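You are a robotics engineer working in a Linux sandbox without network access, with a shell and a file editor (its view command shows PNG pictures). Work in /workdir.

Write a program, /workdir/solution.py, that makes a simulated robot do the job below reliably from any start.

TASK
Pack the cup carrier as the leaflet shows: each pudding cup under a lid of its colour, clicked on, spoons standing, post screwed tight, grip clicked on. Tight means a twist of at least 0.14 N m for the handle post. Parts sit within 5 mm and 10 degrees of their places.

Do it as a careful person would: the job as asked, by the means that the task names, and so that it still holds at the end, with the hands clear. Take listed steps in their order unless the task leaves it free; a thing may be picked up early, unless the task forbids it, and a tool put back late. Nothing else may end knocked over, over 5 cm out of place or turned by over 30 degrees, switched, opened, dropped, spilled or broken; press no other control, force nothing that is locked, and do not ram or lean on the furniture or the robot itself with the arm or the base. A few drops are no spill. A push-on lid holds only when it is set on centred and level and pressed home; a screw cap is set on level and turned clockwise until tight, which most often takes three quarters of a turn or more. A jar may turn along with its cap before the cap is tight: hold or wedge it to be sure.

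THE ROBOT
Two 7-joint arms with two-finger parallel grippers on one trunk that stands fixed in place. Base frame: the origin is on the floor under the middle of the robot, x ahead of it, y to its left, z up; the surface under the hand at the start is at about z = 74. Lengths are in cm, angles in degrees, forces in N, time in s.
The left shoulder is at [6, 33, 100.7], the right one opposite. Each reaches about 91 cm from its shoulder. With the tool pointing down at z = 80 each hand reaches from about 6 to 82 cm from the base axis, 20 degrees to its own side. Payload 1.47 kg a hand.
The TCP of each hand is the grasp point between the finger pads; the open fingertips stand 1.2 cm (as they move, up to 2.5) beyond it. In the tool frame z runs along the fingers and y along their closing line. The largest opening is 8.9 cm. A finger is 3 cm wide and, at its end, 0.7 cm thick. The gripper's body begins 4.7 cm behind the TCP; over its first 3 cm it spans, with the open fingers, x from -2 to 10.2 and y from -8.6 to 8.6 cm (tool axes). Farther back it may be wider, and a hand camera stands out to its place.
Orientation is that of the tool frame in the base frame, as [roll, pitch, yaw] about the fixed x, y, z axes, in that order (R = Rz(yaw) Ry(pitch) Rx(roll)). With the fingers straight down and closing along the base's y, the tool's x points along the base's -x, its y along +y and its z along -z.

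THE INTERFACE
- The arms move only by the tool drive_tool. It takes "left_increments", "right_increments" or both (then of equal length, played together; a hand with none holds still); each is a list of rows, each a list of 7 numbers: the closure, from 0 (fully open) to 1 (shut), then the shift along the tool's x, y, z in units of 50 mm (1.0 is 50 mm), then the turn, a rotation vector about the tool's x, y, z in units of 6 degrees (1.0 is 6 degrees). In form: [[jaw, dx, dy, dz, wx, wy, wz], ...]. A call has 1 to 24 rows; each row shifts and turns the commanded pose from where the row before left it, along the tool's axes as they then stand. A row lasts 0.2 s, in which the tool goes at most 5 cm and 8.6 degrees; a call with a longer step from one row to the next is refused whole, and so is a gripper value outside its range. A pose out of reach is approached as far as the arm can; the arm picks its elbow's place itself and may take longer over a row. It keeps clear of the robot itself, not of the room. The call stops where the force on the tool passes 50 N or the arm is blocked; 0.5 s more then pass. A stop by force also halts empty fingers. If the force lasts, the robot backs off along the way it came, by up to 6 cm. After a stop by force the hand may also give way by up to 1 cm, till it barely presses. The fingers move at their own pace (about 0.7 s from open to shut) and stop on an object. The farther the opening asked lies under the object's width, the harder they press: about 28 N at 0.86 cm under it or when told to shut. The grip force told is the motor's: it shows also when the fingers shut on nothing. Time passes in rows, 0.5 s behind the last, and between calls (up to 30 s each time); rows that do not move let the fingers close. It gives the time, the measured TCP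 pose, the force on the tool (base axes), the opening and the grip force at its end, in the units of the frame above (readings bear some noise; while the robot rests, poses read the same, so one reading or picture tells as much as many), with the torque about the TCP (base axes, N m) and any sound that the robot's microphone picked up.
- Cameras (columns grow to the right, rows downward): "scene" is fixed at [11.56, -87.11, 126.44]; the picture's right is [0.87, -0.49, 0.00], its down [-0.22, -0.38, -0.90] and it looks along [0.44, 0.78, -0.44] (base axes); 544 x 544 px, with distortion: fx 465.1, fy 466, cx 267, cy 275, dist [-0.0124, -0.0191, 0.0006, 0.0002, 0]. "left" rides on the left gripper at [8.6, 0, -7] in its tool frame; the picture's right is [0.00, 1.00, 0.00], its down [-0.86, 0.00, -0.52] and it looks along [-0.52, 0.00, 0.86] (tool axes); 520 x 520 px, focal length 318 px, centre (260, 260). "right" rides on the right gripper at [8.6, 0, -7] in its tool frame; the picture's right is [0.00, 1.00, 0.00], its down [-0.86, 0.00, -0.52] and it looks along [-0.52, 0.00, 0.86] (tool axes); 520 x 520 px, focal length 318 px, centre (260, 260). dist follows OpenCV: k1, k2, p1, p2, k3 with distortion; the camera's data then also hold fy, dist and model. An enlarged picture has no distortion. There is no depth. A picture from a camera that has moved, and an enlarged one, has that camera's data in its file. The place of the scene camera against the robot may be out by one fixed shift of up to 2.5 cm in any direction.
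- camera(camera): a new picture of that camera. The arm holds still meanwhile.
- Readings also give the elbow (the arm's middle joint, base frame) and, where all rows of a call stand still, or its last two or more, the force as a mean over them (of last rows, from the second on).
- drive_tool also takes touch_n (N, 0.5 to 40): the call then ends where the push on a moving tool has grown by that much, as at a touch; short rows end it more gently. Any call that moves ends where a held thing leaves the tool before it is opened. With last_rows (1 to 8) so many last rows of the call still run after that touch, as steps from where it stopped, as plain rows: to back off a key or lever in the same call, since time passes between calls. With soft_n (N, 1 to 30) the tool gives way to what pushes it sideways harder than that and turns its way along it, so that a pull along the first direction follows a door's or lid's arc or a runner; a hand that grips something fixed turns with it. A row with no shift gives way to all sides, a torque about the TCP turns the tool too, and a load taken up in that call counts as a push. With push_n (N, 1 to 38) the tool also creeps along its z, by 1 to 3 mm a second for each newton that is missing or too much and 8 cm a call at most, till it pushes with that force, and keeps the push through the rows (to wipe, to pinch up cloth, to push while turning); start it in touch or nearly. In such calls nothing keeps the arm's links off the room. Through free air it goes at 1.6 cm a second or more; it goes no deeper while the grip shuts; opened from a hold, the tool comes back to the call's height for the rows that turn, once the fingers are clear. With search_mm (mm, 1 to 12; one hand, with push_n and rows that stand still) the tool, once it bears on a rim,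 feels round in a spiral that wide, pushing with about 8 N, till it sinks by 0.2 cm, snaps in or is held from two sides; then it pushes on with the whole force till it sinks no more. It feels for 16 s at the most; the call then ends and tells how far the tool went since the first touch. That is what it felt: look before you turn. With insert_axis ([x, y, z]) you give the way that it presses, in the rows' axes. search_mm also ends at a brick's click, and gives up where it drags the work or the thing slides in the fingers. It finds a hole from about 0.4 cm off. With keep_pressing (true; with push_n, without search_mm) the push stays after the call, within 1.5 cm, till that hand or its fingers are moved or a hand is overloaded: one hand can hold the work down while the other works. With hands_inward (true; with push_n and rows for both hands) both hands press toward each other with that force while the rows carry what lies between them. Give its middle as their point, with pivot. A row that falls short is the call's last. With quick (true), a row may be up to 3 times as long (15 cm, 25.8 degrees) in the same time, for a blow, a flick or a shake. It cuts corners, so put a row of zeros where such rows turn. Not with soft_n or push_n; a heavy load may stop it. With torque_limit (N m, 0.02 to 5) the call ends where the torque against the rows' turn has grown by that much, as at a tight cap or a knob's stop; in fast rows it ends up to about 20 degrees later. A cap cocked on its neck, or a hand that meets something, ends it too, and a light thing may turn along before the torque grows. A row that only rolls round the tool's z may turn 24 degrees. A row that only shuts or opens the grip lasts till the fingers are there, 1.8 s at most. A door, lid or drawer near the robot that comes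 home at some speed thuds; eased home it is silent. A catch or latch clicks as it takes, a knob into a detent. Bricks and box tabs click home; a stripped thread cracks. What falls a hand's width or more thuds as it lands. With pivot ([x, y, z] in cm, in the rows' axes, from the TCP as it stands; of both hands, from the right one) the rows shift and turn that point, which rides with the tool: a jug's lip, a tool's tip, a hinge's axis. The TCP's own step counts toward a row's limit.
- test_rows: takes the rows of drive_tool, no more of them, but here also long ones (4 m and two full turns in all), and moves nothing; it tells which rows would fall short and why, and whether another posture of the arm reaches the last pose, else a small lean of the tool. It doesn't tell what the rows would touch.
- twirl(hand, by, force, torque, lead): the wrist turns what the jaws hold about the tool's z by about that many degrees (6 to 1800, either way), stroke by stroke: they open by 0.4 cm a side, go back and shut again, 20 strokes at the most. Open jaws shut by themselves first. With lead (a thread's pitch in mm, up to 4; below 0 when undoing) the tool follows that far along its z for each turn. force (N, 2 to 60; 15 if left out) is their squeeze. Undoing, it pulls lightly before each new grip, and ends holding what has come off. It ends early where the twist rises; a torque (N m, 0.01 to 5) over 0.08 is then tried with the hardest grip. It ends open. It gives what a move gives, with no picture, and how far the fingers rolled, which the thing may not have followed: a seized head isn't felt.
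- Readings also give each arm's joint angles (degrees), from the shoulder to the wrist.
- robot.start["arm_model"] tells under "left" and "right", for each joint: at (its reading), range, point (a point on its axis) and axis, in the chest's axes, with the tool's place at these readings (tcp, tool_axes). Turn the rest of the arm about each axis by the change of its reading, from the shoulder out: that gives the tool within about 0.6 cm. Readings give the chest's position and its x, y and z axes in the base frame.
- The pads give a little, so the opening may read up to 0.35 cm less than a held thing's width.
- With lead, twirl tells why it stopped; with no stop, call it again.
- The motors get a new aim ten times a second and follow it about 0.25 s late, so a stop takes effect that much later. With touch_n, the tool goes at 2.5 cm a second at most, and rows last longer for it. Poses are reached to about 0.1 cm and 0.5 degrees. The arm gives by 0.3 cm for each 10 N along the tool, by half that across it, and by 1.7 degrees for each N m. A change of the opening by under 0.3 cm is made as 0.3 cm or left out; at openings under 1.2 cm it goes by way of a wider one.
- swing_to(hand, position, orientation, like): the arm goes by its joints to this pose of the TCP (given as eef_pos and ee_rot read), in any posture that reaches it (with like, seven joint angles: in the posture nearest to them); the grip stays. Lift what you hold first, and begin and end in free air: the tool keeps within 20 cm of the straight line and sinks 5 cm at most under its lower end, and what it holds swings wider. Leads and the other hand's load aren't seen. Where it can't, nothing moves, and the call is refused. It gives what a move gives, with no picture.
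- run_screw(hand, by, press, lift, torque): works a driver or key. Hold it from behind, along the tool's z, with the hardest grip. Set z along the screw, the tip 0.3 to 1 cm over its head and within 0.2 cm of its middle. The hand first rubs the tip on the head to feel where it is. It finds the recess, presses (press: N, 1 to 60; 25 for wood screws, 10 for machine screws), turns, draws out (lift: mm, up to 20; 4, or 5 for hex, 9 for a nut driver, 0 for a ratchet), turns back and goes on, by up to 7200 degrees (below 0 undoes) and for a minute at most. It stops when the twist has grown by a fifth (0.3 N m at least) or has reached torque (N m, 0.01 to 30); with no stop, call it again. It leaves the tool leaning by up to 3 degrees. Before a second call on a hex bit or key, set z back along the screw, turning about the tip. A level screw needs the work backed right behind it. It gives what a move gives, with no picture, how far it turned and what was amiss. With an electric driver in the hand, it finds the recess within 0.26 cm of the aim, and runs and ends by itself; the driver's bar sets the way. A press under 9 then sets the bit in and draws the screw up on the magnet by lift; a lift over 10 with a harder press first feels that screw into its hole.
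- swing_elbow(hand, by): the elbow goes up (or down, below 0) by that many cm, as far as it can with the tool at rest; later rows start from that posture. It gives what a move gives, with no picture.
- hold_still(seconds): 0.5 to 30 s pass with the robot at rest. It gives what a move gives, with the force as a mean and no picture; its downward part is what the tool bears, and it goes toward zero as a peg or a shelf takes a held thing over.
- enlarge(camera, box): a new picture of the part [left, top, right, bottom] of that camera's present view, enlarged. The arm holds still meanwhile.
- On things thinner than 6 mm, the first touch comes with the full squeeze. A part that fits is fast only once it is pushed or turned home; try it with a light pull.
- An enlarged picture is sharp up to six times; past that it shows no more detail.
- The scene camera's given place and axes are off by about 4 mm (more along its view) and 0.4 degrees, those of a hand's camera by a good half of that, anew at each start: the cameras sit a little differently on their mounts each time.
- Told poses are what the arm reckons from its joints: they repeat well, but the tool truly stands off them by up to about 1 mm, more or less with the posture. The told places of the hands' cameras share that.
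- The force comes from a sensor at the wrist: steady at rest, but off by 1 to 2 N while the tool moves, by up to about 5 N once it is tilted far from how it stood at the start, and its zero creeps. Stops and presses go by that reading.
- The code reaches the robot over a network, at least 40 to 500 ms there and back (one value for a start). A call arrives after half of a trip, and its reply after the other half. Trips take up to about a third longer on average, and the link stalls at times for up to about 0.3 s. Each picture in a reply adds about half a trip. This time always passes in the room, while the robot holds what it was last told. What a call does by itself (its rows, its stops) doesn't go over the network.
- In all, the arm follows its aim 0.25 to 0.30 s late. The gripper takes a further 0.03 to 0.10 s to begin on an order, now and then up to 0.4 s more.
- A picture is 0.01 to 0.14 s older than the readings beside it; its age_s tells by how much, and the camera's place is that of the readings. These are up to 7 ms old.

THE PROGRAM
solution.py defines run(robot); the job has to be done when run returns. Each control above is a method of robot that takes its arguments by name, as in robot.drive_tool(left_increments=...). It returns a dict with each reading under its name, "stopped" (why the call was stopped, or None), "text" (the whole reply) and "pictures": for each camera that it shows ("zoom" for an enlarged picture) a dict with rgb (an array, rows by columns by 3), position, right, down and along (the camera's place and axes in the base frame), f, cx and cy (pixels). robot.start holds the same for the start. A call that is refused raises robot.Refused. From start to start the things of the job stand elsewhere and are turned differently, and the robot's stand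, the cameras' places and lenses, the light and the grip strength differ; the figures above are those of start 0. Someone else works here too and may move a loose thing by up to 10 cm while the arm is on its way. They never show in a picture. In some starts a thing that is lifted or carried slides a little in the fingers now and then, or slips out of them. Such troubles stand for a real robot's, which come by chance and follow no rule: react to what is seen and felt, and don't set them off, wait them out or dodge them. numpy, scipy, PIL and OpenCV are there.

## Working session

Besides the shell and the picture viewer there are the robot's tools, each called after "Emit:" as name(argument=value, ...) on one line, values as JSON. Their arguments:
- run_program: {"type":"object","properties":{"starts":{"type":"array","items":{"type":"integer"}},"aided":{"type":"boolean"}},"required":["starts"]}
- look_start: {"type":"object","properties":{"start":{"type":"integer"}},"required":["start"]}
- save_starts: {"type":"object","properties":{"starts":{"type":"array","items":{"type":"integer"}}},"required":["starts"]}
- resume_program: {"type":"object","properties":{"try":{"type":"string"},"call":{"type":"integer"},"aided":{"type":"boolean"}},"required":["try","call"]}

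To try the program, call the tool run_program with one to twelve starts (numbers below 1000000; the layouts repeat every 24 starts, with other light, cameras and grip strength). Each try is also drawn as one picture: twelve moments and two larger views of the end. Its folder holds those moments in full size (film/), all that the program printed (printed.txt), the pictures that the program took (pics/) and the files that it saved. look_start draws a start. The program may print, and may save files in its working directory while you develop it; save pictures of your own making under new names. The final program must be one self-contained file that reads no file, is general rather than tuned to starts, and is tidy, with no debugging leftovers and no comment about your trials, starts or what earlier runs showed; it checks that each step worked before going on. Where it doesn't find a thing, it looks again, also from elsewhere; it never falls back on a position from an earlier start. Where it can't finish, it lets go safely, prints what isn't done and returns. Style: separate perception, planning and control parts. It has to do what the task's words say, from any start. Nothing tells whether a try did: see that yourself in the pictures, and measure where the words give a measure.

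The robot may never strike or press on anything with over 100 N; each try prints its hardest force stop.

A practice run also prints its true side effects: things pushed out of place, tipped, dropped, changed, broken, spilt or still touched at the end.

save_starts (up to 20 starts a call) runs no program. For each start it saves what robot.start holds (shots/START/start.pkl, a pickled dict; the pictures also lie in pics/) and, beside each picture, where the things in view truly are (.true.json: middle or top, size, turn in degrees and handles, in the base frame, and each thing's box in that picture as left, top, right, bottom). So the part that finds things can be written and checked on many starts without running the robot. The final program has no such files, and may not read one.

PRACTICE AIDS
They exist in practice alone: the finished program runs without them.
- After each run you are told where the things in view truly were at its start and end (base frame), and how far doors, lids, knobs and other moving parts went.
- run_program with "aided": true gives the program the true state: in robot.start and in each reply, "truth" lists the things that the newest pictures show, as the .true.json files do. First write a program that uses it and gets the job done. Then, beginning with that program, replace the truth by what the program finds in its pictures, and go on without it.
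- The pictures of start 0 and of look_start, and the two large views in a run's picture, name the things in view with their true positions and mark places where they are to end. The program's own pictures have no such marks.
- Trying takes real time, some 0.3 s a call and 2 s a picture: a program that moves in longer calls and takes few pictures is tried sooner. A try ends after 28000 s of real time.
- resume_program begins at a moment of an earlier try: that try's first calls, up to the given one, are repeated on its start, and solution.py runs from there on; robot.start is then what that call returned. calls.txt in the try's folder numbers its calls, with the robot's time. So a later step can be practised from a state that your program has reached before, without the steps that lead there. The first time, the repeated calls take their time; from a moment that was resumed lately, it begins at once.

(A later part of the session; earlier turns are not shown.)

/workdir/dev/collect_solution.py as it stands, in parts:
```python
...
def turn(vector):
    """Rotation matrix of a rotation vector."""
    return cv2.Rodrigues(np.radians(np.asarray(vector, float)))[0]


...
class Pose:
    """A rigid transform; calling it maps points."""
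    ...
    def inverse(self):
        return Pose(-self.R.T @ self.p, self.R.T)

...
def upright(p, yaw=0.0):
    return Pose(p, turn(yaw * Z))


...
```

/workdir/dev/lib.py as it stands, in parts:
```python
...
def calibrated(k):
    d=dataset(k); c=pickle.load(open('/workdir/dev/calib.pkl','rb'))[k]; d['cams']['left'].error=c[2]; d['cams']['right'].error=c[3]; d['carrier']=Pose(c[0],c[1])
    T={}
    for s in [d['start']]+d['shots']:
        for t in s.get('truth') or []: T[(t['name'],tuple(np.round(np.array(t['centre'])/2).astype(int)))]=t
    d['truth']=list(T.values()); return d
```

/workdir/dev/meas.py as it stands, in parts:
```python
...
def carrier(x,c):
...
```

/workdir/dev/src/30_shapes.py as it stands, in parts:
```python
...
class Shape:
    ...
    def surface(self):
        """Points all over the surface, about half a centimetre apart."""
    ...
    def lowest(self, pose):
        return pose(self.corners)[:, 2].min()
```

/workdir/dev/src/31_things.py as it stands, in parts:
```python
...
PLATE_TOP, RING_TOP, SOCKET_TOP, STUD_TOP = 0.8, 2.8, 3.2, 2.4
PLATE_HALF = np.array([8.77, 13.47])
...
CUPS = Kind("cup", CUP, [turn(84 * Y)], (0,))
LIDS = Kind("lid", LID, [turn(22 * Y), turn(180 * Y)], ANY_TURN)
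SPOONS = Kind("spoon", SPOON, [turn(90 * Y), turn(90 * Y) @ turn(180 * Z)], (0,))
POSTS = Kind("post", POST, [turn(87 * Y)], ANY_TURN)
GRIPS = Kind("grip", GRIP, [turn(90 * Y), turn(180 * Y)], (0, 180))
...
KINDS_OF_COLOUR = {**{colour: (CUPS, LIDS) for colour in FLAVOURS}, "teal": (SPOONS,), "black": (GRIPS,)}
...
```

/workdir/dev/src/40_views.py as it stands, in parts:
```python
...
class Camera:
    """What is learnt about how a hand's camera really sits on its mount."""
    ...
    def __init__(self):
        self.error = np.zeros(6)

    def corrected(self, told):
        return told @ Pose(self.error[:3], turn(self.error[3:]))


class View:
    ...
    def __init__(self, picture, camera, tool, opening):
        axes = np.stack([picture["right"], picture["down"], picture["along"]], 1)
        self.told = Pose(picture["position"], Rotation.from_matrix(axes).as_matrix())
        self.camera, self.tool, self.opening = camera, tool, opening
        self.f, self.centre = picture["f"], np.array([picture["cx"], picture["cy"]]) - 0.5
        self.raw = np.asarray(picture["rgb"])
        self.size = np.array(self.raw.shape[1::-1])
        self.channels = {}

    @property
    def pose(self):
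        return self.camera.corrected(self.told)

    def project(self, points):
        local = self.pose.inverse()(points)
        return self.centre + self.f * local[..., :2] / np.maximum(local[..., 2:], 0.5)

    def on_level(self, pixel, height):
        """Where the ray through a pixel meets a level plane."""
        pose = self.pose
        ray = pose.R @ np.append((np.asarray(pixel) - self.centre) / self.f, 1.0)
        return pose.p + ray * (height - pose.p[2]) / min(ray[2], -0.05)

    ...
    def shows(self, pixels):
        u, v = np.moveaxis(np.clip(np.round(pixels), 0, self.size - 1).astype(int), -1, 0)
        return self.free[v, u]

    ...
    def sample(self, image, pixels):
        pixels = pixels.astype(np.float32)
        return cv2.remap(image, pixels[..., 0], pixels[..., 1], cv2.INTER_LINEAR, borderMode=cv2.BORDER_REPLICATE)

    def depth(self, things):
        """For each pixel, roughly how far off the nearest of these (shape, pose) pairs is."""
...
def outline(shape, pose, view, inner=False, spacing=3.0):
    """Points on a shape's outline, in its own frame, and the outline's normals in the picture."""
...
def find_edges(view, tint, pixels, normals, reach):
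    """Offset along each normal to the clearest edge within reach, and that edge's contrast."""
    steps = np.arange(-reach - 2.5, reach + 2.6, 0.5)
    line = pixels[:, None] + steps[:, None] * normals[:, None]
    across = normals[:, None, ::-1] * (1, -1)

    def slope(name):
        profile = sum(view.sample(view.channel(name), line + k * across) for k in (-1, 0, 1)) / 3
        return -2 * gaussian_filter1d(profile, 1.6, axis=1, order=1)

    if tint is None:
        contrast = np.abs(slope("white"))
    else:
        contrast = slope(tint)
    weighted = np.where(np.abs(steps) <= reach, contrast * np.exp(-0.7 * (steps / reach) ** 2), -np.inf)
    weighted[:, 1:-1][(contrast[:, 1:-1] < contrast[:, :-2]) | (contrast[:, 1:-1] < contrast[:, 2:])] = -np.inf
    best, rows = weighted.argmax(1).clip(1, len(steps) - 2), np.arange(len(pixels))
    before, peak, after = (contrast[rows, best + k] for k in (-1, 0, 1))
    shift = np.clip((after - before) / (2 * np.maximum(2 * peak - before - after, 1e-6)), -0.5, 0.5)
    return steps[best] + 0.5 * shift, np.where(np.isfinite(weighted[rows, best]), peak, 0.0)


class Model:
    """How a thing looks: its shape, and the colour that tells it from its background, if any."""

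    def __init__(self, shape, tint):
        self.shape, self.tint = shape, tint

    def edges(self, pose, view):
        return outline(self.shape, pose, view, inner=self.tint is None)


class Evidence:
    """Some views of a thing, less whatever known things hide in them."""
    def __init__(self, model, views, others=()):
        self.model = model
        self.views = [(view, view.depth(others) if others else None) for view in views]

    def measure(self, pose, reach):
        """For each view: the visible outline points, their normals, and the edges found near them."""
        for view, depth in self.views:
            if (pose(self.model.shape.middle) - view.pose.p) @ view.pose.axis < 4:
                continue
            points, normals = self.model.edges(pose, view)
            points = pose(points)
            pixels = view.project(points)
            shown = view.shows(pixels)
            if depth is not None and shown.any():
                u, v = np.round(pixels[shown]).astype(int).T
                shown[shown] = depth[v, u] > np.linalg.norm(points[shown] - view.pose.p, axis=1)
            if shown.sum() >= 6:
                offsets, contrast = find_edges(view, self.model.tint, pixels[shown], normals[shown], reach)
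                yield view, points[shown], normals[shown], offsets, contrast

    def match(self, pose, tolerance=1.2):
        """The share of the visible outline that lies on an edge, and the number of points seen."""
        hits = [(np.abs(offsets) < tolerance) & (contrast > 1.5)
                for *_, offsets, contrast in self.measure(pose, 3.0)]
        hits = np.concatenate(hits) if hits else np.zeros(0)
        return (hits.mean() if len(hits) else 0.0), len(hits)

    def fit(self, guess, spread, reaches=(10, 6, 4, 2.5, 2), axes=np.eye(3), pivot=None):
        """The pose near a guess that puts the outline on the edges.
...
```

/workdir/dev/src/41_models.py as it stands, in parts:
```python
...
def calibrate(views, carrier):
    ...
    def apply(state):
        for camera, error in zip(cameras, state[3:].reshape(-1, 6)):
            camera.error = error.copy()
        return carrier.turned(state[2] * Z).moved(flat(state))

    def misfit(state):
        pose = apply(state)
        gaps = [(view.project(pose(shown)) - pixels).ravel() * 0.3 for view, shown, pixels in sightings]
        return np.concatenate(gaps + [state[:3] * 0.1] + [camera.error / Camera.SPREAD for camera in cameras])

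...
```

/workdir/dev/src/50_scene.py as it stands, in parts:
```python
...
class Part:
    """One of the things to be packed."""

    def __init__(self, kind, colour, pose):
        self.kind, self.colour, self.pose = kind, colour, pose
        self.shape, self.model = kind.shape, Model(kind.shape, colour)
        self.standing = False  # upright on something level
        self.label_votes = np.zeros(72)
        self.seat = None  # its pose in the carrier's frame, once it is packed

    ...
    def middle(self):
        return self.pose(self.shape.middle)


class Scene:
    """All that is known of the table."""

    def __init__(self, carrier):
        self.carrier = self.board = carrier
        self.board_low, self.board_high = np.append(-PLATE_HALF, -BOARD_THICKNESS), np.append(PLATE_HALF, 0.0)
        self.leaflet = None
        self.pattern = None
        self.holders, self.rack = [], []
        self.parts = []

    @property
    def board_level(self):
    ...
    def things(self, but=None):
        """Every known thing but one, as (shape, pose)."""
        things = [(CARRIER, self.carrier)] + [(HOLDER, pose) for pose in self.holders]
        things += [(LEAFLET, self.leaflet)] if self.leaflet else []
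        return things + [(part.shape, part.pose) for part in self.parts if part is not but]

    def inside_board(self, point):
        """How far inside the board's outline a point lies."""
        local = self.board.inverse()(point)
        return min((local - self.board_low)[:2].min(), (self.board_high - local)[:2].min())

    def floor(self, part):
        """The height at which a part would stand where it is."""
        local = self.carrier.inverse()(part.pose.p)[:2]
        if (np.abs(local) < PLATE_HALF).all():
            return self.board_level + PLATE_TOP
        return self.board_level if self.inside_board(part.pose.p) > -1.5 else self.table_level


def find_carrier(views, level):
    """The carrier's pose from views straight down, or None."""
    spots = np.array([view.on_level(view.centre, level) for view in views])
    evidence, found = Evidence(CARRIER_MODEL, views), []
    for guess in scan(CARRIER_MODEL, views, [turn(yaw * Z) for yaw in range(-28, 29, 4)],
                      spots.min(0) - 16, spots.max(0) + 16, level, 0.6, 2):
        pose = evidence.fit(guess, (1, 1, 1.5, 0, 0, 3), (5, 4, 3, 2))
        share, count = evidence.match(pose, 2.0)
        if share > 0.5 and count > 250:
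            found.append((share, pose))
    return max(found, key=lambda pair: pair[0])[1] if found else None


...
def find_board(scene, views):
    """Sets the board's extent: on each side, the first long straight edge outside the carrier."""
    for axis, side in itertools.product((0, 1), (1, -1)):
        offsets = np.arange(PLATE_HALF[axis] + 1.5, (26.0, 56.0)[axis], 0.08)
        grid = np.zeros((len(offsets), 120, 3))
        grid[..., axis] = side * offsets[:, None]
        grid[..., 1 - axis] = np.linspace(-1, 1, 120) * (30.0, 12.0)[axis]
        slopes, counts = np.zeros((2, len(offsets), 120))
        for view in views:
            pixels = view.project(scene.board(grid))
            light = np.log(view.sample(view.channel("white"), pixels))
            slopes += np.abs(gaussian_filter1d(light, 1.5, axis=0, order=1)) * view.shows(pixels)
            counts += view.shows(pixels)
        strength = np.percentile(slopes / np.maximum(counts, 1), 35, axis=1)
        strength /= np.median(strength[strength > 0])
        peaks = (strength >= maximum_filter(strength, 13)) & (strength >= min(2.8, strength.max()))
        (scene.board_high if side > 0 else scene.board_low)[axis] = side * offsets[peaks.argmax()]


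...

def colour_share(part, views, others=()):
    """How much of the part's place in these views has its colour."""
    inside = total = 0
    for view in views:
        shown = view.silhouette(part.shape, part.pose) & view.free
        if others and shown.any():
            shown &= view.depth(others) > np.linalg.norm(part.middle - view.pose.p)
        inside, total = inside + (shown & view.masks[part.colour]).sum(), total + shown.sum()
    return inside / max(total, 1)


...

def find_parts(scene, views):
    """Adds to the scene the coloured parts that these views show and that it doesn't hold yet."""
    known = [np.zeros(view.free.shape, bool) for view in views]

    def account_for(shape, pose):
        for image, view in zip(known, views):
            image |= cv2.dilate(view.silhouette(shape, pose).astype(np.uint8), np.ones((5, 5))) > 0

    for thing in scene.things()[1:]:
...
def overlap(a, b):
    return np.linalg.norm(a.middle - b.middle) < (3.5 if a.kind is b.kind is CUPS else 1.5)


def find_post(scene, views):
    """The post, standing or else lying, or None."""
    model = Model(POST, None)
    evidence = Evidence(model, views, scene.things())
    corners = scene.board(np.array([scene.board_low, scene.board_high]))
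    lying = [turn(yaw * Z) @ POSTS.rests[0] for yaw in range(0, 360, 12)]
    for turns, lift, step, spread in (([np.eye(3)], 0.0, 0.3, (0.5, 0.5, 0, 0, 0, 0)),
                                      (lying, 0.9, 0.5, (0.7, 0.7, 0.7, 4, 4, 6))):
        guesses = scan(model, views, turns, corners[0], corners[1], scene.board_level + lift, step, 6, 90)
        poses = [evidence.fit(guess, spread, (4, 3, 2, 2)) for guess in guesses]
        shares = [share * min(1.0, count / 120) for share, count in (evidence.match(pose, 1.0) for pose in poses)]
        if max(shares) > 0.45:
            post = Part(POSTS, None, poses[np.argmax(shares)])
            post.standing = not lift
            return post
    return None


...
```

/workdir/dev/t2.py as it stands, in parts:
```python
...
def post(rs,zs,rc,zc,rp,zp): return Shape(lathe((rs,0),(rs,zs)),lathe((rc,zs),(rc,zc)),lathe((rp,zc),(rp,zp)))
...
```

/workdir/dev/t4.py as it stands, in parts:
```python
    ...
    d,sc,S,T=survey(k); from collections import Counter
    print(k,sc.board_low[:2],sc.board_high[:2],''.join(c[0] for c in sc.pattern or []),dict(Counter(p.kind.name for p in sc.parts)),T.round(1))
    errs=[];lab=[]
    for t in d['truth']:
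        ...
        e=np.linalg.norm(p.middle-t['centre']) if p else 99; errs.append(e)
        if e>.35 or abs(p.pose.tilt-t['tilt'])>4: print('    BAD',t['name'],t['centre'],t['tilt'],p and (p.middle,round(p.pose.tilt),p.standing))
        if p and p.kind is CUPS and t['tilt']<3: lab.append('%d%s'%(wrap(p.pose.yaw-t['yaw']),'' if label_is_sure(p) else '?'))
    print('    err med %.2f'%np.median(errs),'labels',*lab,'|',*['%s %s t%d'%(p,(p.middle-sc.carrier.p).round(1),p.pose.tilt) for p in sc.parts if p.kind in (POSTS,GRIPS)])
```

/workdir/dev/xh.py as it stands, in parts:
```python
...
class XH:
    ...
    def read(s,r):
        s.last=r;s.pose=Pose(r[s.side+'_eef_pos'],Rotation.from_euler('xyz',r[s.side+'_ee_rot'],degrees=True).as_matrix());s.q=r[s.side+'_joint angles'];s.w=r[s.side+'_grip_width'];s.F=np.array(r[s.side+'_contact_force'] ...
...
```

```bash
cd /workdir/dev; python - <<'E'
s=open('src/40_views.py').read()
s=s.replace('''    if tint is None:
        contrast = np.abs(slope("white"))
    else:
        contrast = slope(tint)
''','''    contrast = np.abs(slope("white")) if tint is None else slope(tint)
    if tint not in (None, "white", "black"):
        contrast = np.where(contrast > 0, np.hypot(contrast, np.minimum(np.abs(slope("white")), 2 * contrast)), 0)
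''')
s=s.replace('''    def __init__(self, shape, tint):
        self.shape, self.tint = shape, tint

    def edges(self, pose, view):
        return outline(self.shape, pose, view, inner=self.tint is None)
''','''    def __init__(self, shape, tint, sunk=-1.0):
        self.shape, self.tint, self.sunk = shape, tint, sunk

    def edges(self, pose, view):
        points, normals = outline(self.shape, pose, view, inner=self.tint is None)
        return points[points[:, 2] > self.sunk], normals[points[:, 2] > self.sunk]
''')
s=s.replace('''"""How a thing looks: its shape, and the colour that tells it from its background, if any."""''','''"""How a thing looks: its shape, its colour if it has one, and how deep it stands in a holder."""''')
s=s.replace('''        self.views = [(view, view.depth(others) if others else None) for view in views]
''','''        self.views, self.others, self.depths = views, others, {}

    def visible(self, view, points):
        """Which of these points a view shows."""
        pixels = view.project(points)
        shown = view.shows(pixels)
        if self.others and shown.any():
            if view not in self.depths:
                self.depths[view] = view.depth(self.others)
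            u, v = np.round(pixels[shown]).astype(int).T
            shown[shown] = self.depths[view][v, u] > np.linalg.norm(points[shown] - view.pose.p, axis=1)
        return shown

    def colour_share(self, pose):
        """How much of the thing's place in the views has its colour."""
        points = self.model.shape.surface
        points = pose(points[points[:, 2] > self.model.sunk] * (0.8, 0.8, 1.0))
        hits = [view.masks[self.model.tint][tuple(np.round(view.project(points[self.visible(view, points)]))
                                                  .astype(int).T[::-1])] for view in self.views]
        return np.concatenate(hits + [[False]]).mean()
''')
a=s.index("        for view, depth in self.views:"); b=s.index("            if shown.sum() >= 6:")
s=s[:a]+'''        for view in self.views:
            middle = view.pose.inverse()(pose(self.model.shape.middle))
            if middle[2] < 4 or np.abs(middle[:2]).max() - self.model.shape.radius > 0.85 * middle[2]:
                continue
            points, normals = self.model.edges(pose, view)
            points = pose(points)
            pixels, shown = view.project(points), self.visible(view, points)
'''+s[b:]
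s=s.replace('''    @property
    def pose(self):
        return self.camera.corrected(self.told)
''','''    @property
    def pose(self):
        return self.told @ self.camera.correction
''')
s=s.replace('''        self.error = np.zeros(6)

    def corrected(self, told):
        return told @ Pose(self.error[:3], turn(self.error[3:]))
''','''        self.correction = Pose()

    def set_error(self, error):
        self.correction = Pose(error[:3], turn(error[3:]))
''')
open('src/40_views.py','w').write(s)
s=open('src/41_models.py').read()
s=s.replace("camera.error = error.copy()","camera.set_error(error)").replace("[camera.error / Camera.SPREAD for camera in cameras]","list(state[3:].reshape(-1, 6) / Camera.SPREAD)")
open('src/41_models.py','w').write(s)
s=open('lib.py').read()
s=s.replace("d['cams']['left'].error=c[2]; d['cams']['right'].error=c[3]","d['cams']['left'].set_error(c[2]); d['cams']['right'].set_error(c[3])")
open('lib.py','w').write(s)

s=open('src/50_scene.py').read()
s=s.replace('''        self.kind, self.colour, self.pose = kind, colour, pose
        self.shape, self.model = kind.shape, Model(kind.shape, colour)
        self.standing = False  # upright on something level
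''','''        self.kind, self.shape, self.colour, self.pose = kind, kind.shape, colour, pose
        self.standing = standing  # upright on something level
''').replace("def __init__(self, kind, colour, pose):","def __init__(self, kind, colour, pose, standing):")
s=s.replace('''        return self.pose(self.shape.middle)

''','''        return self.pose(self.shape.middle)

    @property
    def model(self):
        return Model(self.shape, self.colour, 2.8 if self.standing and self.kind is SPOONS else -1.0)

    def spread(self, shift):
        """How far its pose may be off, along and about its own axes, if it may have shifted that much."""
        spin = min(20.0, 15 * shift) if self.kind in (SPOONS, GRIPS) else 0.0
        if self.standing:
            lean = 2.0 if self.kind is SPOONS else 0.0
            return shift, shift, 0.0, lean, lean, spin
        return shift, shift, shift, 10 * shift, 10 * shift, spin

''',1)
a=s.index("    def floor(self, part):"); b=s.index("def find_carrier")
s=s[:a]+'''    def floor(self, point):
        """The height at which a part would stand there, or None where it would tip off the board."""
        if (np.abs(self.carrier.inverse()(point)[:2]) < PLATE_HALF).all():
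            return self.board_level + PLATE_TOP
        inside = self.inside_board(point)
        return self.board_level if inside > -0.3 else self.table_level if inside < -1.9 else None


'''+s[b:]
s=s.replace("(strength >= min(2.8, strength.max()))","(strength >= min(least, strength.max()))").replace("        peaks = (strength >=","        least = max(2.8, (0.05, 0.5)[axis] * strength.max())\n        peaks = (strength >=")
a=s.index("def colour_share"); b=s.index("def find_parts")
s=s[:a]+'''def refine(part, evidence, shift, reaches):
    """Fits a part's pose to the views; gives how well they bear it out, from 0 to 1."""
    axes = upright(part.pose.p, part.pose.yaw).R if part.standing else part.pose.R
    part.pose = evidence.fit(part.pose, part.spread(shift), reaches, axes, part.pose.p if part.standing else None)
    share, count = evidence.match(part.pose, 1.5)
    share *= min(1.0, count / 30)
    return share * min(1.0, evidence.colour_share(part.pose) / 0.5) if part.colour else share


def best_cover(shape, turns, places, views, masks):
    """Of all these turns and places of a shape's bulk, the pose that lies most on the masks, and by how much."""
    points, bulk = shape.surface[::max(1, len(shape.surface) // 60)], shape.surface.mean(0)
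    cloud = (places[:, None, None] + (points - bulk) @ turns.transpose(0, 2, 1)).reshape(-1, len(points), 3)
    cover = seen = 0.0
    for view, mask in zip(views, masks):
        pixels = view.project(cloud)
        cover, seen = cover + view.sample(mask, pixels).mean(1), seen + view.shows(pixels).mean(1)
    score = cover / (seen + 0.2)
    place, R = divmod(score.argmax(), len(turns))
    return Pose(places[place] - turns[R] @ bulk, turns[R]), score.max()


def explain_blob(scene, colour, view, pixel, views):
    """The part that best accounts for a patch of colour, and how well; a standing one is tried first."""
    spot = view.on_level(pixel, scene.board_level + 3)
    views = [other for other in views if np.abs(other.project(spot) - other.centre).max() < 0.6 * other.size[0]]
    masks = [cv2.GaussianBlur(other.masks[colour].astype(np.float32), (0, 0), 1.5) for other in views]
    sight = Evidence(None, views, scene.things())
    best = (0.0, None)
    for standing, kind in itertools.product((True, False), KINDS_OF_COLOUR[colour]):
        if not standing and best[0] > 0.9:
            break
        heights = scene.table_level + kind.shape.surface[:, 2].min() + np.arange(0.5, 11.0, 0.6)
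        for rest in [np.eye(3)] + ([] if standing else kind.rests):
            yaws = [0] if abs(rest[2, 2]) > 0.99 and kind in (CUPS, LIDS) else range(0, 360, 12)
            guess, cover = best_cover(kind.shape, np.array([turn(yaw * Z) @ rest for yaw in yaws]),
                                      np.array([view.on_level(pixel, height) for height in heights]), views, masks)
            floor = scene.floor(guess.p)
            if cover < 0.25 or standing and floor is None:
                continue
            if standing:
                bulk = kind.shape.surface[:, 2].mean() + (1.8 if kind is SPOONS else 0.0)
                guess = Pose(view.on_level(pixel, floor + bulk) - bulk * Z, guess.R)
            part = Part(kind, colour, guess, standing)
            sight.model = part.model
            share = refine(part, sight, 1.0, (10, 8, 6, 4, 3, 2))
            share += 0.12 if standing else -0.1 * (part.pose.tilt > 120)
            possible = scene.floor(part.pose.p) == floor if standing else (
                kind.shape.lowest(part.pose) > scene.table_level - 0.7)
            if possible and share > best[0]:
                best = (share, part)
    return best


'''+s[b:]
s=s.replace('''            post = Part(POSTS, None, poses[np.argmax(shares)])
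            post.standing = not lift
            return post
''','''            return Part(POSTS, None, poses[np.argmax(shares)], standing=not lift)
''')
s=s.replace('''    return np.linalg.norm(a.middle - b.middle) < (3.5 if a.kind is b.kind is CUPS else 1.5)''','''    """Whether two parts would have to lie inside one another."""
    if np.linalg.norm(a.middle - b.middle) > a.shape.radius + b.shape.radius:
        return False
    gaps = cKDTree(a.pose(a.shape.surface)).query(b.pose(b.shape.surface))[0]
    return np.mean(gaps < 0.45) > (0.6 if {a.kind.name, b.kind.name} == {"cup", "lid"} and a.seat else 0.15)''')
open('src/50_scene.py','w').write(s)
s=open('t4.py').read()
s=s.replace("print('    BAD',t['name'],t['centre'],t['tilt'],p and (p.middle,round(p.pose.tilt),p.standing))","bad.append('%s@%s t%d: e%.1f t%d'%(t['name'].split()[0][0]+t['name'].split()[-1],(np.array(t['centre'][:2])-sc.carrier.p[:2]).round(),t['tilt'],e,p.pose.tilt if p else -1))").replace("errs=[];","errs=[];bad=[];").replace("p.pose.yaw-t['yaw']","p.pose.yaw-t['yaw']-90")
s=s.replace("print(k,sc.board_low[:2],sc.board_high[:2],","print(k,np.abs(np.r_[sc.board_low[:2],sc.board_high[:2]]-[-17.4,-39.9,15.35,39.9]).max().round(1),").replace("dict(Counter(p.kind.name for p in sc.parts)),T.round(1))","[sum(p.kind is K for p in sc.parts) for K in (CUPS,LIDS,SPOONS,POSTS,GRIPS)],T.round(),end='')")
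s=s.replace("'%s %s t%d'%(p,(p.middle-sc.carrier.p).round(1),p.pose.tilt) for p in sc.parts if p.kind in (POSTS,GRIPS)])","'%s %s t%d'%(p,(p.middle-sc.carrier.p).round(),p.pose.tilt) for p in sc.parts if p.kind is GRIPS or p.kind is POSTS and np.linalg.norm(p.pose.p-sc.carrier([9,-20,0]))>.3]); bad and print('      ',*bad[:5],sep=' ; ')")
open('t4.py','w').write(s)
E
sed -i 's/^Kind = namedtuple.*/Kind = namedtuple("Kind", "name shape rests turns")/' src/31_things.py
(python t4.py 0 1 2 3 4 5 > /tmp/o1 2>&1 & python t4.py 6 7 8 10 12 13 > /tmp/o2 2>&1; wait; cat /tmp/o1 /tmp/o2 | cut -c1-220)
```

```text
0 0.0 bypypb [6, 6, 6, 1, 1] [2. 9. 1.]    err med 0.07 labels -47? -9 -39? -15 -11 -8? | grip [17.  1. -0.] t22
       ; tspoon@[ 9. 24.] t0: e0.1 t5
1 0.1 bypypb [6, 6, 6, 1, 2] [2. 5. 2.]    err med 0.14 labels 9 -6 -53 -30? -6? | grip [  6. -30.   2.] t0 grip [-9. 22.  2.] t0
2 0.0 bypypb [6, 6, 6, 1, 1] [2. 3. 1.]    err med 0.08 labels -72? -2? -14 -4? -10 -6 | grip [  9. -39.   2.] t0
3 0.0 bypypb [6, 6, 6, 1, 1] [2. 7. 1.]    err med 0.06 labels 10 -11 -110? -10 | grip [  7. -27.   2.] t0
       ; tspoon@[ 9. 37.] t0: e0.1 t8 ; tspoon@[ 9. 28.] t0: e0.1 t4 ; bcup@[19. 30.] t84: e0.3 t94
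4 0.1 bypypb [6, 6, 6, 1, 2] [2. 3. 1.]    err med 0.09 labels 60? 8 10 14 -47? -9? | grip [  4. -43.  -1.] t84 grip [-15.  16.   2.] t0
5 0.1 bypypb [6, 6, 6, 1, 1] [2. 4. 1.]    err med 0.14 labels 2 -10 15 8 -4 | grip [  5. -38.   2.] t0
6 0.1 bypypb [6, 6, 6, 1, 1] [2. 3. 1.]    err med 0.10 labels -89? 6 -66? 10? -7 | grip [ 12. -32.   2.] t0
7 0.2 bypypb [6, 6, 6, 1, 3] [2. 5. 1.]    err med 0.16 labels 13 177? 10 -111? -9 | grip [-0. 23.  0.] t77 grip [ 13. -26.   2.] t0 grip [5. 2. 1.] t34
8 0.1 bypypb [6, 6, 6, 1, 1] [2. 2. 1.]    err med 0.08 labels -5 -10 -149? -15 10 14 | grip [-11. -22.   2.] t0
10 0.1 bypypb [6, 6, 6, 1, 1] [2. 3. 2.]    err med 0.17 labels -12? -6 -14 21? -67? | grip [ 19. -28.  -0.] t84
       ; tspoon@[ 9. 20.] t0: e0.2 t4
12 0.1 bypypb [5, 7, 6, 1, 1] [2. 4. 2.]    err med 0.08 labels -9 7 -150 -19? -5? | grip [  7. -34.   2.] t0
       ; bcup@[15. 45.] t84: e28.7 t0
13 0.2 bypypb [6, 6, 6, 1, 1] [2. 4. 2.]    err med 0.11 labels -166? -11 6 75 | grip [ 20. -34.  -0.] t85
       ; ycup@[20. 39.] t84: e0.5 t100 ; pcup@[-6. 44.] t84: e0.5 t0
```

```bash
cd /workdir/dev; wc -l src/*; cat src/00_head.py src/10_geometry.py src/20_robot_model.py
```

```text
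   13 src/00_head.py
  105 src/10_geometry.py
   96 src/20_robot_model.py
   53 src/30_shapes.py
   32 src/31_things.py
  250 src/40_views.py
   94 src/41_models.py
  292 src/50_scene.py
  935 total
"""Packs the cup carrier as its leaflet shows: cups, lids, spoons, handle post, grip."""

import itertools
import math
from collections import namedtuple
from functools import cached_property

import cv2
import numpy as np
from scipy.ndimage import gaussian_filter1d, maximum_filter
from scipy.optimize import least_squares
from scipy.spatial import ConvexHull, cKDTree
from scipy.spatial.transform import Rotation
# ======================================================================================
# Geometry (centimetres and degrees, in the robot's base frame unless said otherwise)
# ======================================================================================

X, Y, Z = np.eye(3)
POINTING_DOWN = np.diag([1.0, -1.0, -1.0])  # fingers down, hand camera on the far side


def unit(v):
    return v / max(np.linalg.norm(v), 1e-9)


def flat(v):
    return np.array([v[0], v[1], 0.0])


def wrap(angle):
    return (angle + 180.0) % 360.0 - 180.0


def bearing(v):
    return math.degrees(math.atan2(v[1], v[0]))


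def toward(angle):
    return np.array([math.cos(math.radians(angle)), math.sin(math.radians(angle)), 0.0])


def angle_between(a, b):
    return math.degrees(math.acos(np.clip(unit(a) @ unit(b), -1.0, 1.0)))


def turn(vector):
    """Rotation matrix of a rotation vector."""
    return cv2.Rodrigues(np.radians(np.asarray(vector, float)))[0]


def turn_of(matrix):
    """Rotation vector of a rotation matrix."""
    return Rotation.from_matrix(matrix).as_rotvec(degrees=True)


def swing(a, b):
    """Rotation vector of the shortest turn from direction a to direction b."""
    axis = np.cross(a, b)
    if np.linalg.norm(axis) < 1e-9:
        axis = np.cross(a, X if abs(a[0]) < 0.9 else Y)
    return unit(axis) * angle_between(a, b)


class Pose:
    """A rigid transform; calling it maps points."""

    def __init__(self, p=(0.0, 0.0, 0.0), R=None):
        self.p = np.array(p, float)
        self.R = np.eye(3) if R is None else R

    def __matmul__(self, other):
        return Pose(self(other.p), self.R @ other.R)

    def __call__(self, points):
        return np.asarray(points, float) @ self.R.T + self.p

    def inverse(self):
        return Pose(-self.R.T @ self.p, self.R.T)

    def moved(self, shift):
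        return Pose(self.p + shift, self.R)

    def turned(self, vector, pivot=None):
        pivot, R = self.p if pivot is None else pivot, turn(vector)
        return Pose(pivot + R @ (self.p - pivot), R @ self.R)

    @property
    def axis(self):
        return self.R[:, 2]

    @property
    def tilt(self):
        return angle_between(self.axis, Z)

    @property
    def yaw(self):
        return bearing(turn(swing(self.axis, Z)) @ self.R[:, 0])


def upright(p, yaw=0.0):
    return Pose(p, turn(yaw * Z))


def tool_pose(p, heading, lean=(0.0, 0.0, 0.0)):
    """Tool pose from its heading (the side its camera is on) and its lean off the vertical."""
    return Pose(p, turn(heading * Z) @ turn(lean) @ POINTING_DOWN)


def heading_and_lean(tool):
    lean = swing(-Z, tool.axis)
    heading = bearing(turn(-lean) @ tool.R[:, 0])
    return heading, turn(-heading * Z) @ lean


def box_distance(points, low, high):
    """Signed distance of each point to the nearest of some axis-aligned boxes."""
    over = np.abs(points[:, None] - (low + high) / 2) - (high - low) / 2
    return (np.linalg.norm(np.maximum(over, 0), axis=2) + np.minimum(over.max(2), 0)).min(1)
# ======================================================================================
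# Model of the robot
# ======================================================================================

MAX_OPENING = 8.89
WRIST_ROLL_LIMIT = 155.0


def fingertip(opening):
    """How far the fingertips stand beyond the TCP; the fingers swing on a linkage."""
    return math.sqrt(5.5 ** 2 - (opening / 2 - 0.9) ** 2) - 2.98


def hand_boxes(opening):
    """The hand as (low, high) corners of boxes in the tool frame; the first four are the finger ends."""
    half, tip = opening / 2, fingertip(opening)
    boxes = []
    for width, thick, back, front in ((1.5, 0.75, 1.3, 0.0), (1.5, 1.2, 3.2, 1.3), (1.7, 2.4, 4.8, 3.2),
                                      (1.7, 4.2, 9.0, 4.8)):
        boxes.append(((-width, half, tip - back), (width, half + thick, tip - front)))
        boxes.append(((-width, -half - thick, tip - back), (width, -half, tip - front)))
    boxes += [((-2.6, -5.4, -9.0), (2.6, 5.4, -4.7)), ((-3.9, -5.4, -14.0), (3.9, 5.4, -9.0)),
              ((-5.0, -5.0, -30.0), (5.0, 5.0, -14.0)), ((-5.8, -2.0, -12.0), (-2.5, 2.0, -6.6)),
              ((3.0, -2.2, -13.0), (11.2, 2.2, -5.9))]
    boxes = np.array(boxes)
    return boxes[:, 0], boxes[:, 1]


def box_corners(low, high):
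    picks = np.array(list(itertools.product((0, 1), repeat=3)))
    return low[:, None] + picks * (high - low)[:, None]


Posture = namedtuple("Posture", "slack roll bend elbow wrist")


class Arm:
    """Reach of one arm with its elbow up."""

    def __init__(self, side, start):
        model = start["arm_model"][side]
        points, axes = np.array(model["point"]), np.array(model["axis"])
        tcp, tool_z = np.array(model["tcp"]), np.array(model["tool_axes"])[2]
        self.side = side
        self.shoulder = points[1] + np.array(start["chest position"])
        self.upper = np.linalg.norm(points[3] - points[1])
        self.fore = np.linalg.norm(points[4] - points[3])
        self.crank = math.radians(min(angle_between(s * axes[4], points[4] - points[3]) for s in (1, -1)))
        self.length = (tcp - points[5]) @ tool_z
        self.offset = np.linalg.norm(tcp - points[5] - self.length * tool_z)
        self.roll_sign = -np.sign(axes[6] @ tool_z)

    def azimuth(self, tool):
        return bearing(tool.p - self.length * tool.axis - self.shoulder)

    def posture(self, tool):
        """Spare reach, roll and bend of the wrist, and the places of elbow and wrist for a tool pose."""
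        z = tool.axis
        flange = tool.p - self.length * z
        outward = across = unit(np.cross(z, np.cross(Z, flange - self.shoulder)))
        for _ in range(4):
            wrist = flange - self.offset * across
            span = wrist - self.shoulder
            distance, ahead = np.linalg.norm(span), unit(flat(span))
            cosine = (self.fore ** 2 + distance ** 2 - self.upper ** 2) / (2 * self.fore * distance)
            slope = math.asin(span[2] / distance) - math.acos(np.clip(cosine, -1, 1))
            forearm = ahead * math.cos(slope - self.crank) + Z * math.sin(slope - self.crank)
            aside = forearm - z * (forearm @ z)
            sign = 1.0 if aside @ outward >= 0 else -1.0
            across = unit(sign * aside + 0.15 * outward)
        roll = math.degrees(math.atan2(-np.cross(across, tool.R[:, 0]) @ z, across @ tool.R[:, 0]))
        elbow = wrist - self.fore * (ahead * math.cos(slope) + Z * math.sin(slope))
        return Posture(self.upper + self.fore - distance, roll, sign * angle_between(forearm, z), elbow, wrist)

    def reaches(self, tool, slack=0.8):
        posture = self.posture(tool)
        return slack <= posture.slack <= 40 and abs(posture.roll) <= WRIST_ROLL_LIMIT and -60 < posture.bend < 140

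    def unwound_heading(self, tool, roll=None):
        """The tool's heading, with as many full turns as the wrist's roll stands for."""
        roll = self.posture(tool).roll if roll is None else roll
        near = self.azimuth(tool) + roll
        return near + wrap(heading_and_lean(tool)[0] - near)

    def sweep(self, a, b, step=4.5, swivel=8.0, roll=None):
        """Poses on the straight way from a to b; the wrist rolls the way round that its joint allows."""
        heading_a, heading_b = self.unwound_heading(a, roll), self.unwound_heading(b)
        lean_a, lean_b = heading_and_lean(a)[1], heading_and_lean(b)[1]
        turning = math.hypot(heading_b - heading_a, np.linalg.norm(lean_b - lean_a))
        count = max(1, math.ceil(max(np.linalg.norm(b.p - a.p) / step, turning / swivel)))
        while True:
            poses = [tool_pose(a.p + t * (b.p - a.p), heading_a + t * (heading_b - heading_a),
                               lean_a + t * (lean_b - lean_a)) for t in np.arange(1, count + 1) / count]
            if all(np.linalg.norm(turn_of(u.R.T @ v.R)) < swivel + 0.3 for u, v in zip([a] + poses, poses)):
                return poses
            count += 1 + count // 8
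```

```bash
cd /workdir/dev; cat src/30_shapes.py src/31_things.py
```

```text
# ======================================================================================
# Models of the things (origin in the middle of the foot, z up, the front toward -x)
# ======================================================================================


def lathe(*profile, at=(0.0, 0.0), sides=32):
    """Corners of a convex solid of revolution from its (radius, height) profile."""
    angles = np.linspace(0, 2 * np.pi, sides, endpoint=False)
    return np.concatenate([np.stack([at[0] + r * np.cos(angles), at[1] + r * np.sin(angles),
                                     np.full(sides, float(z))], 1) for r, z in profile])


def block(low, high, rounding=0.0):
    """Corners of a box, with rounded edges if asked."""
    corners = box_corners(np.array([low]) + rounding, np.array([high]) - rounding)[0]
    if not rounding:
        return corners
    arc = [unit(np.array(v, float)) for v in itertools.product((0, 1, 2), repeat=3) if max(v) == 2]
    sides = np.sign(corners - corners.mean(0))
    return (corners[:, None] + rounding * sides[:, None] * np.array(arc)).reshape(-1, 3)


def bowl(half_width, half_height, middle, lip, back):
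    """Corners of a spoon's bowl, hollow toward -x."""
    rings = lathe(*[(math.cos(a), math.sin(a)) for a in np.linspace(0, 1.4, 5)], sides=24)
    return np.stack([lip + (back - lip) * rings[:, 2], half_width * rings[:, 0],
                     middle + half_height * rings[:, 1]], 1)


class Shape:
    """A thing as a stack of convex solids, the lowest first."""

    def __init__(self, *solids):
        self.solids = solids
        self.corners = np.concatenate(solids)
        self.height = self.corners[:, 2].max()
        self.middle = np.array([0.0, 0.0, self.height / 2])
        self.radius = np.linalg.norm(self.corners - self.middle, axis=1).max()

    @cached_property
    def surface(self):
        """Points all over the surface, about half a centimetre apart."""
        points = []
        for solid in self.solids:
            for a, b, c in solid[ConvexHull(solid).simplices]:
                count = math.ceil(max(map(np.linalg.norm, (a - b, b - c, c - a))) / 0.5)
                u, v = np.array([(i, j) for i in range(count + 1) for j in range(count + 1 - i)]).T / count
                points.append(a + u[:, None] * (b - a) + v[:, None] * (c - a))
        points = np.concatenate([self.corners] + points)
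        return points[np.unique(np.round(points / 0.45), axis=0, return_index=True)[1]]

    def lowest(self, pose):
        return pose(self.corners)[:, 2].min()


BOARD_THICKNESS = 1.6
PLATE_TOP, RING_TOP, SOCKET_TOP, STUD_TOP = 0.8, 2.8, 3.2, 2.4
PLATE_HALF = np.array([8.77, 13.47])
RINGS = [(x, y) for x in (4.5, -4.5) for y in (8.0, 0.0, -8.0)]
SOCKETS = [(7.29, -4.0), (0.0, -12.2), (-7.29, -4.0), (7.29, 4.0), (-7.29, 4.0), (0.0, 12.2)]
CARRIER = Shape(block((*-PLATE_HALF, 0), (*PLATE_HALF, PLATE_TOP)),
                *[lathe((2.7, PLATE_TOP), (2.7, RING_TOP), at=at) for at in RINGS],
                *[lathe((0.85, PLATE_TOP), (0.85, SOCKET_TOP), at=at, sides=12) for at in SOCKETS],
                lathe((0.3, PLATE_TOP), (0.3, STUD_TOP), sides=8))
CUP = Shape(lathe((1.99, 0), (2.45, 4.85)), lathe((2.56, 4.85), (2.56, 5.02)))
LID = Shape(lathe((2.77, 0), (2.77, 1.08)), lathe((2.3, 1.08), (2.02, 1.58)))
SPOON = Shape(lathe((0.4, 0), (0.4, 8.1), sides=12), bowl(1.1, 1.6, 9.5, -0.15, 0.3))
POST = Shape(lathe((0.9, 0), (0.9, 7.7)), lathe((1.29, 7.7), (1.29, 9.65)), lathe((0.6, 9.65), (0.6, 11.62)))
GRIP = Shape(lathe((1.22, 0), (1.22, 1.4)), block((-1.25, -3.8, 1.4), (1.25, 3.8, 3.03), 0.45))
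HOLDER = Shape(lathe((0.85, 0), (0.85, 2.4), sides=12))  # where a spoon or the post stands at first
LEAFLET = Shape(block((0.0, -21.0, 0.0), (0.5, 21.0, 29.7)))
LEAFLET_LEAN, LEAFLET_FOOT = 29.5, 0.5
LEAFLET_DISCS = [(0.0, y, z) for z in (7.9, 4.85) for y in (-12.4, -15.1, -17.8)]  # in the order of RINGS

# A kind of part: its shape, how it may rest besides standing, and the turns that leave it the same.
Kind = namedtuple("Kind", "name shape rests turns")
ANY_TURN = tuple(range(0, 360, 15))
CUPS = Kind("cup", CUP, [turn(84 * Y)], (0,))
LIDS = Kind("lid", LID, [turn(22 * Y), turn(180 * Y)], ANY_TURN)
SPOONS = Kind("spoon", SPOON, [turn(90 * Y), turn(90 * Y) @ turn(180 * Z)], (0,))
POSTS = Kind("post", POST, [turn(87 * Y)], ANY_TURN)
GRIPS = Kind("grip", GRIP, [turn(90 * Y), turn(180 * Y)], (0, 180))
FLAVOURS = ("pink", "yellow", "brown")
KINDS_OF_COLOUR = {**{colour: (CUPS, LIDS) for colour in FLAVOURS}, "teal": (SPOONS,), "black": (GRIPS,)}
LABEL_HALF_WIDTH = 10  # in steps of five degrees
```

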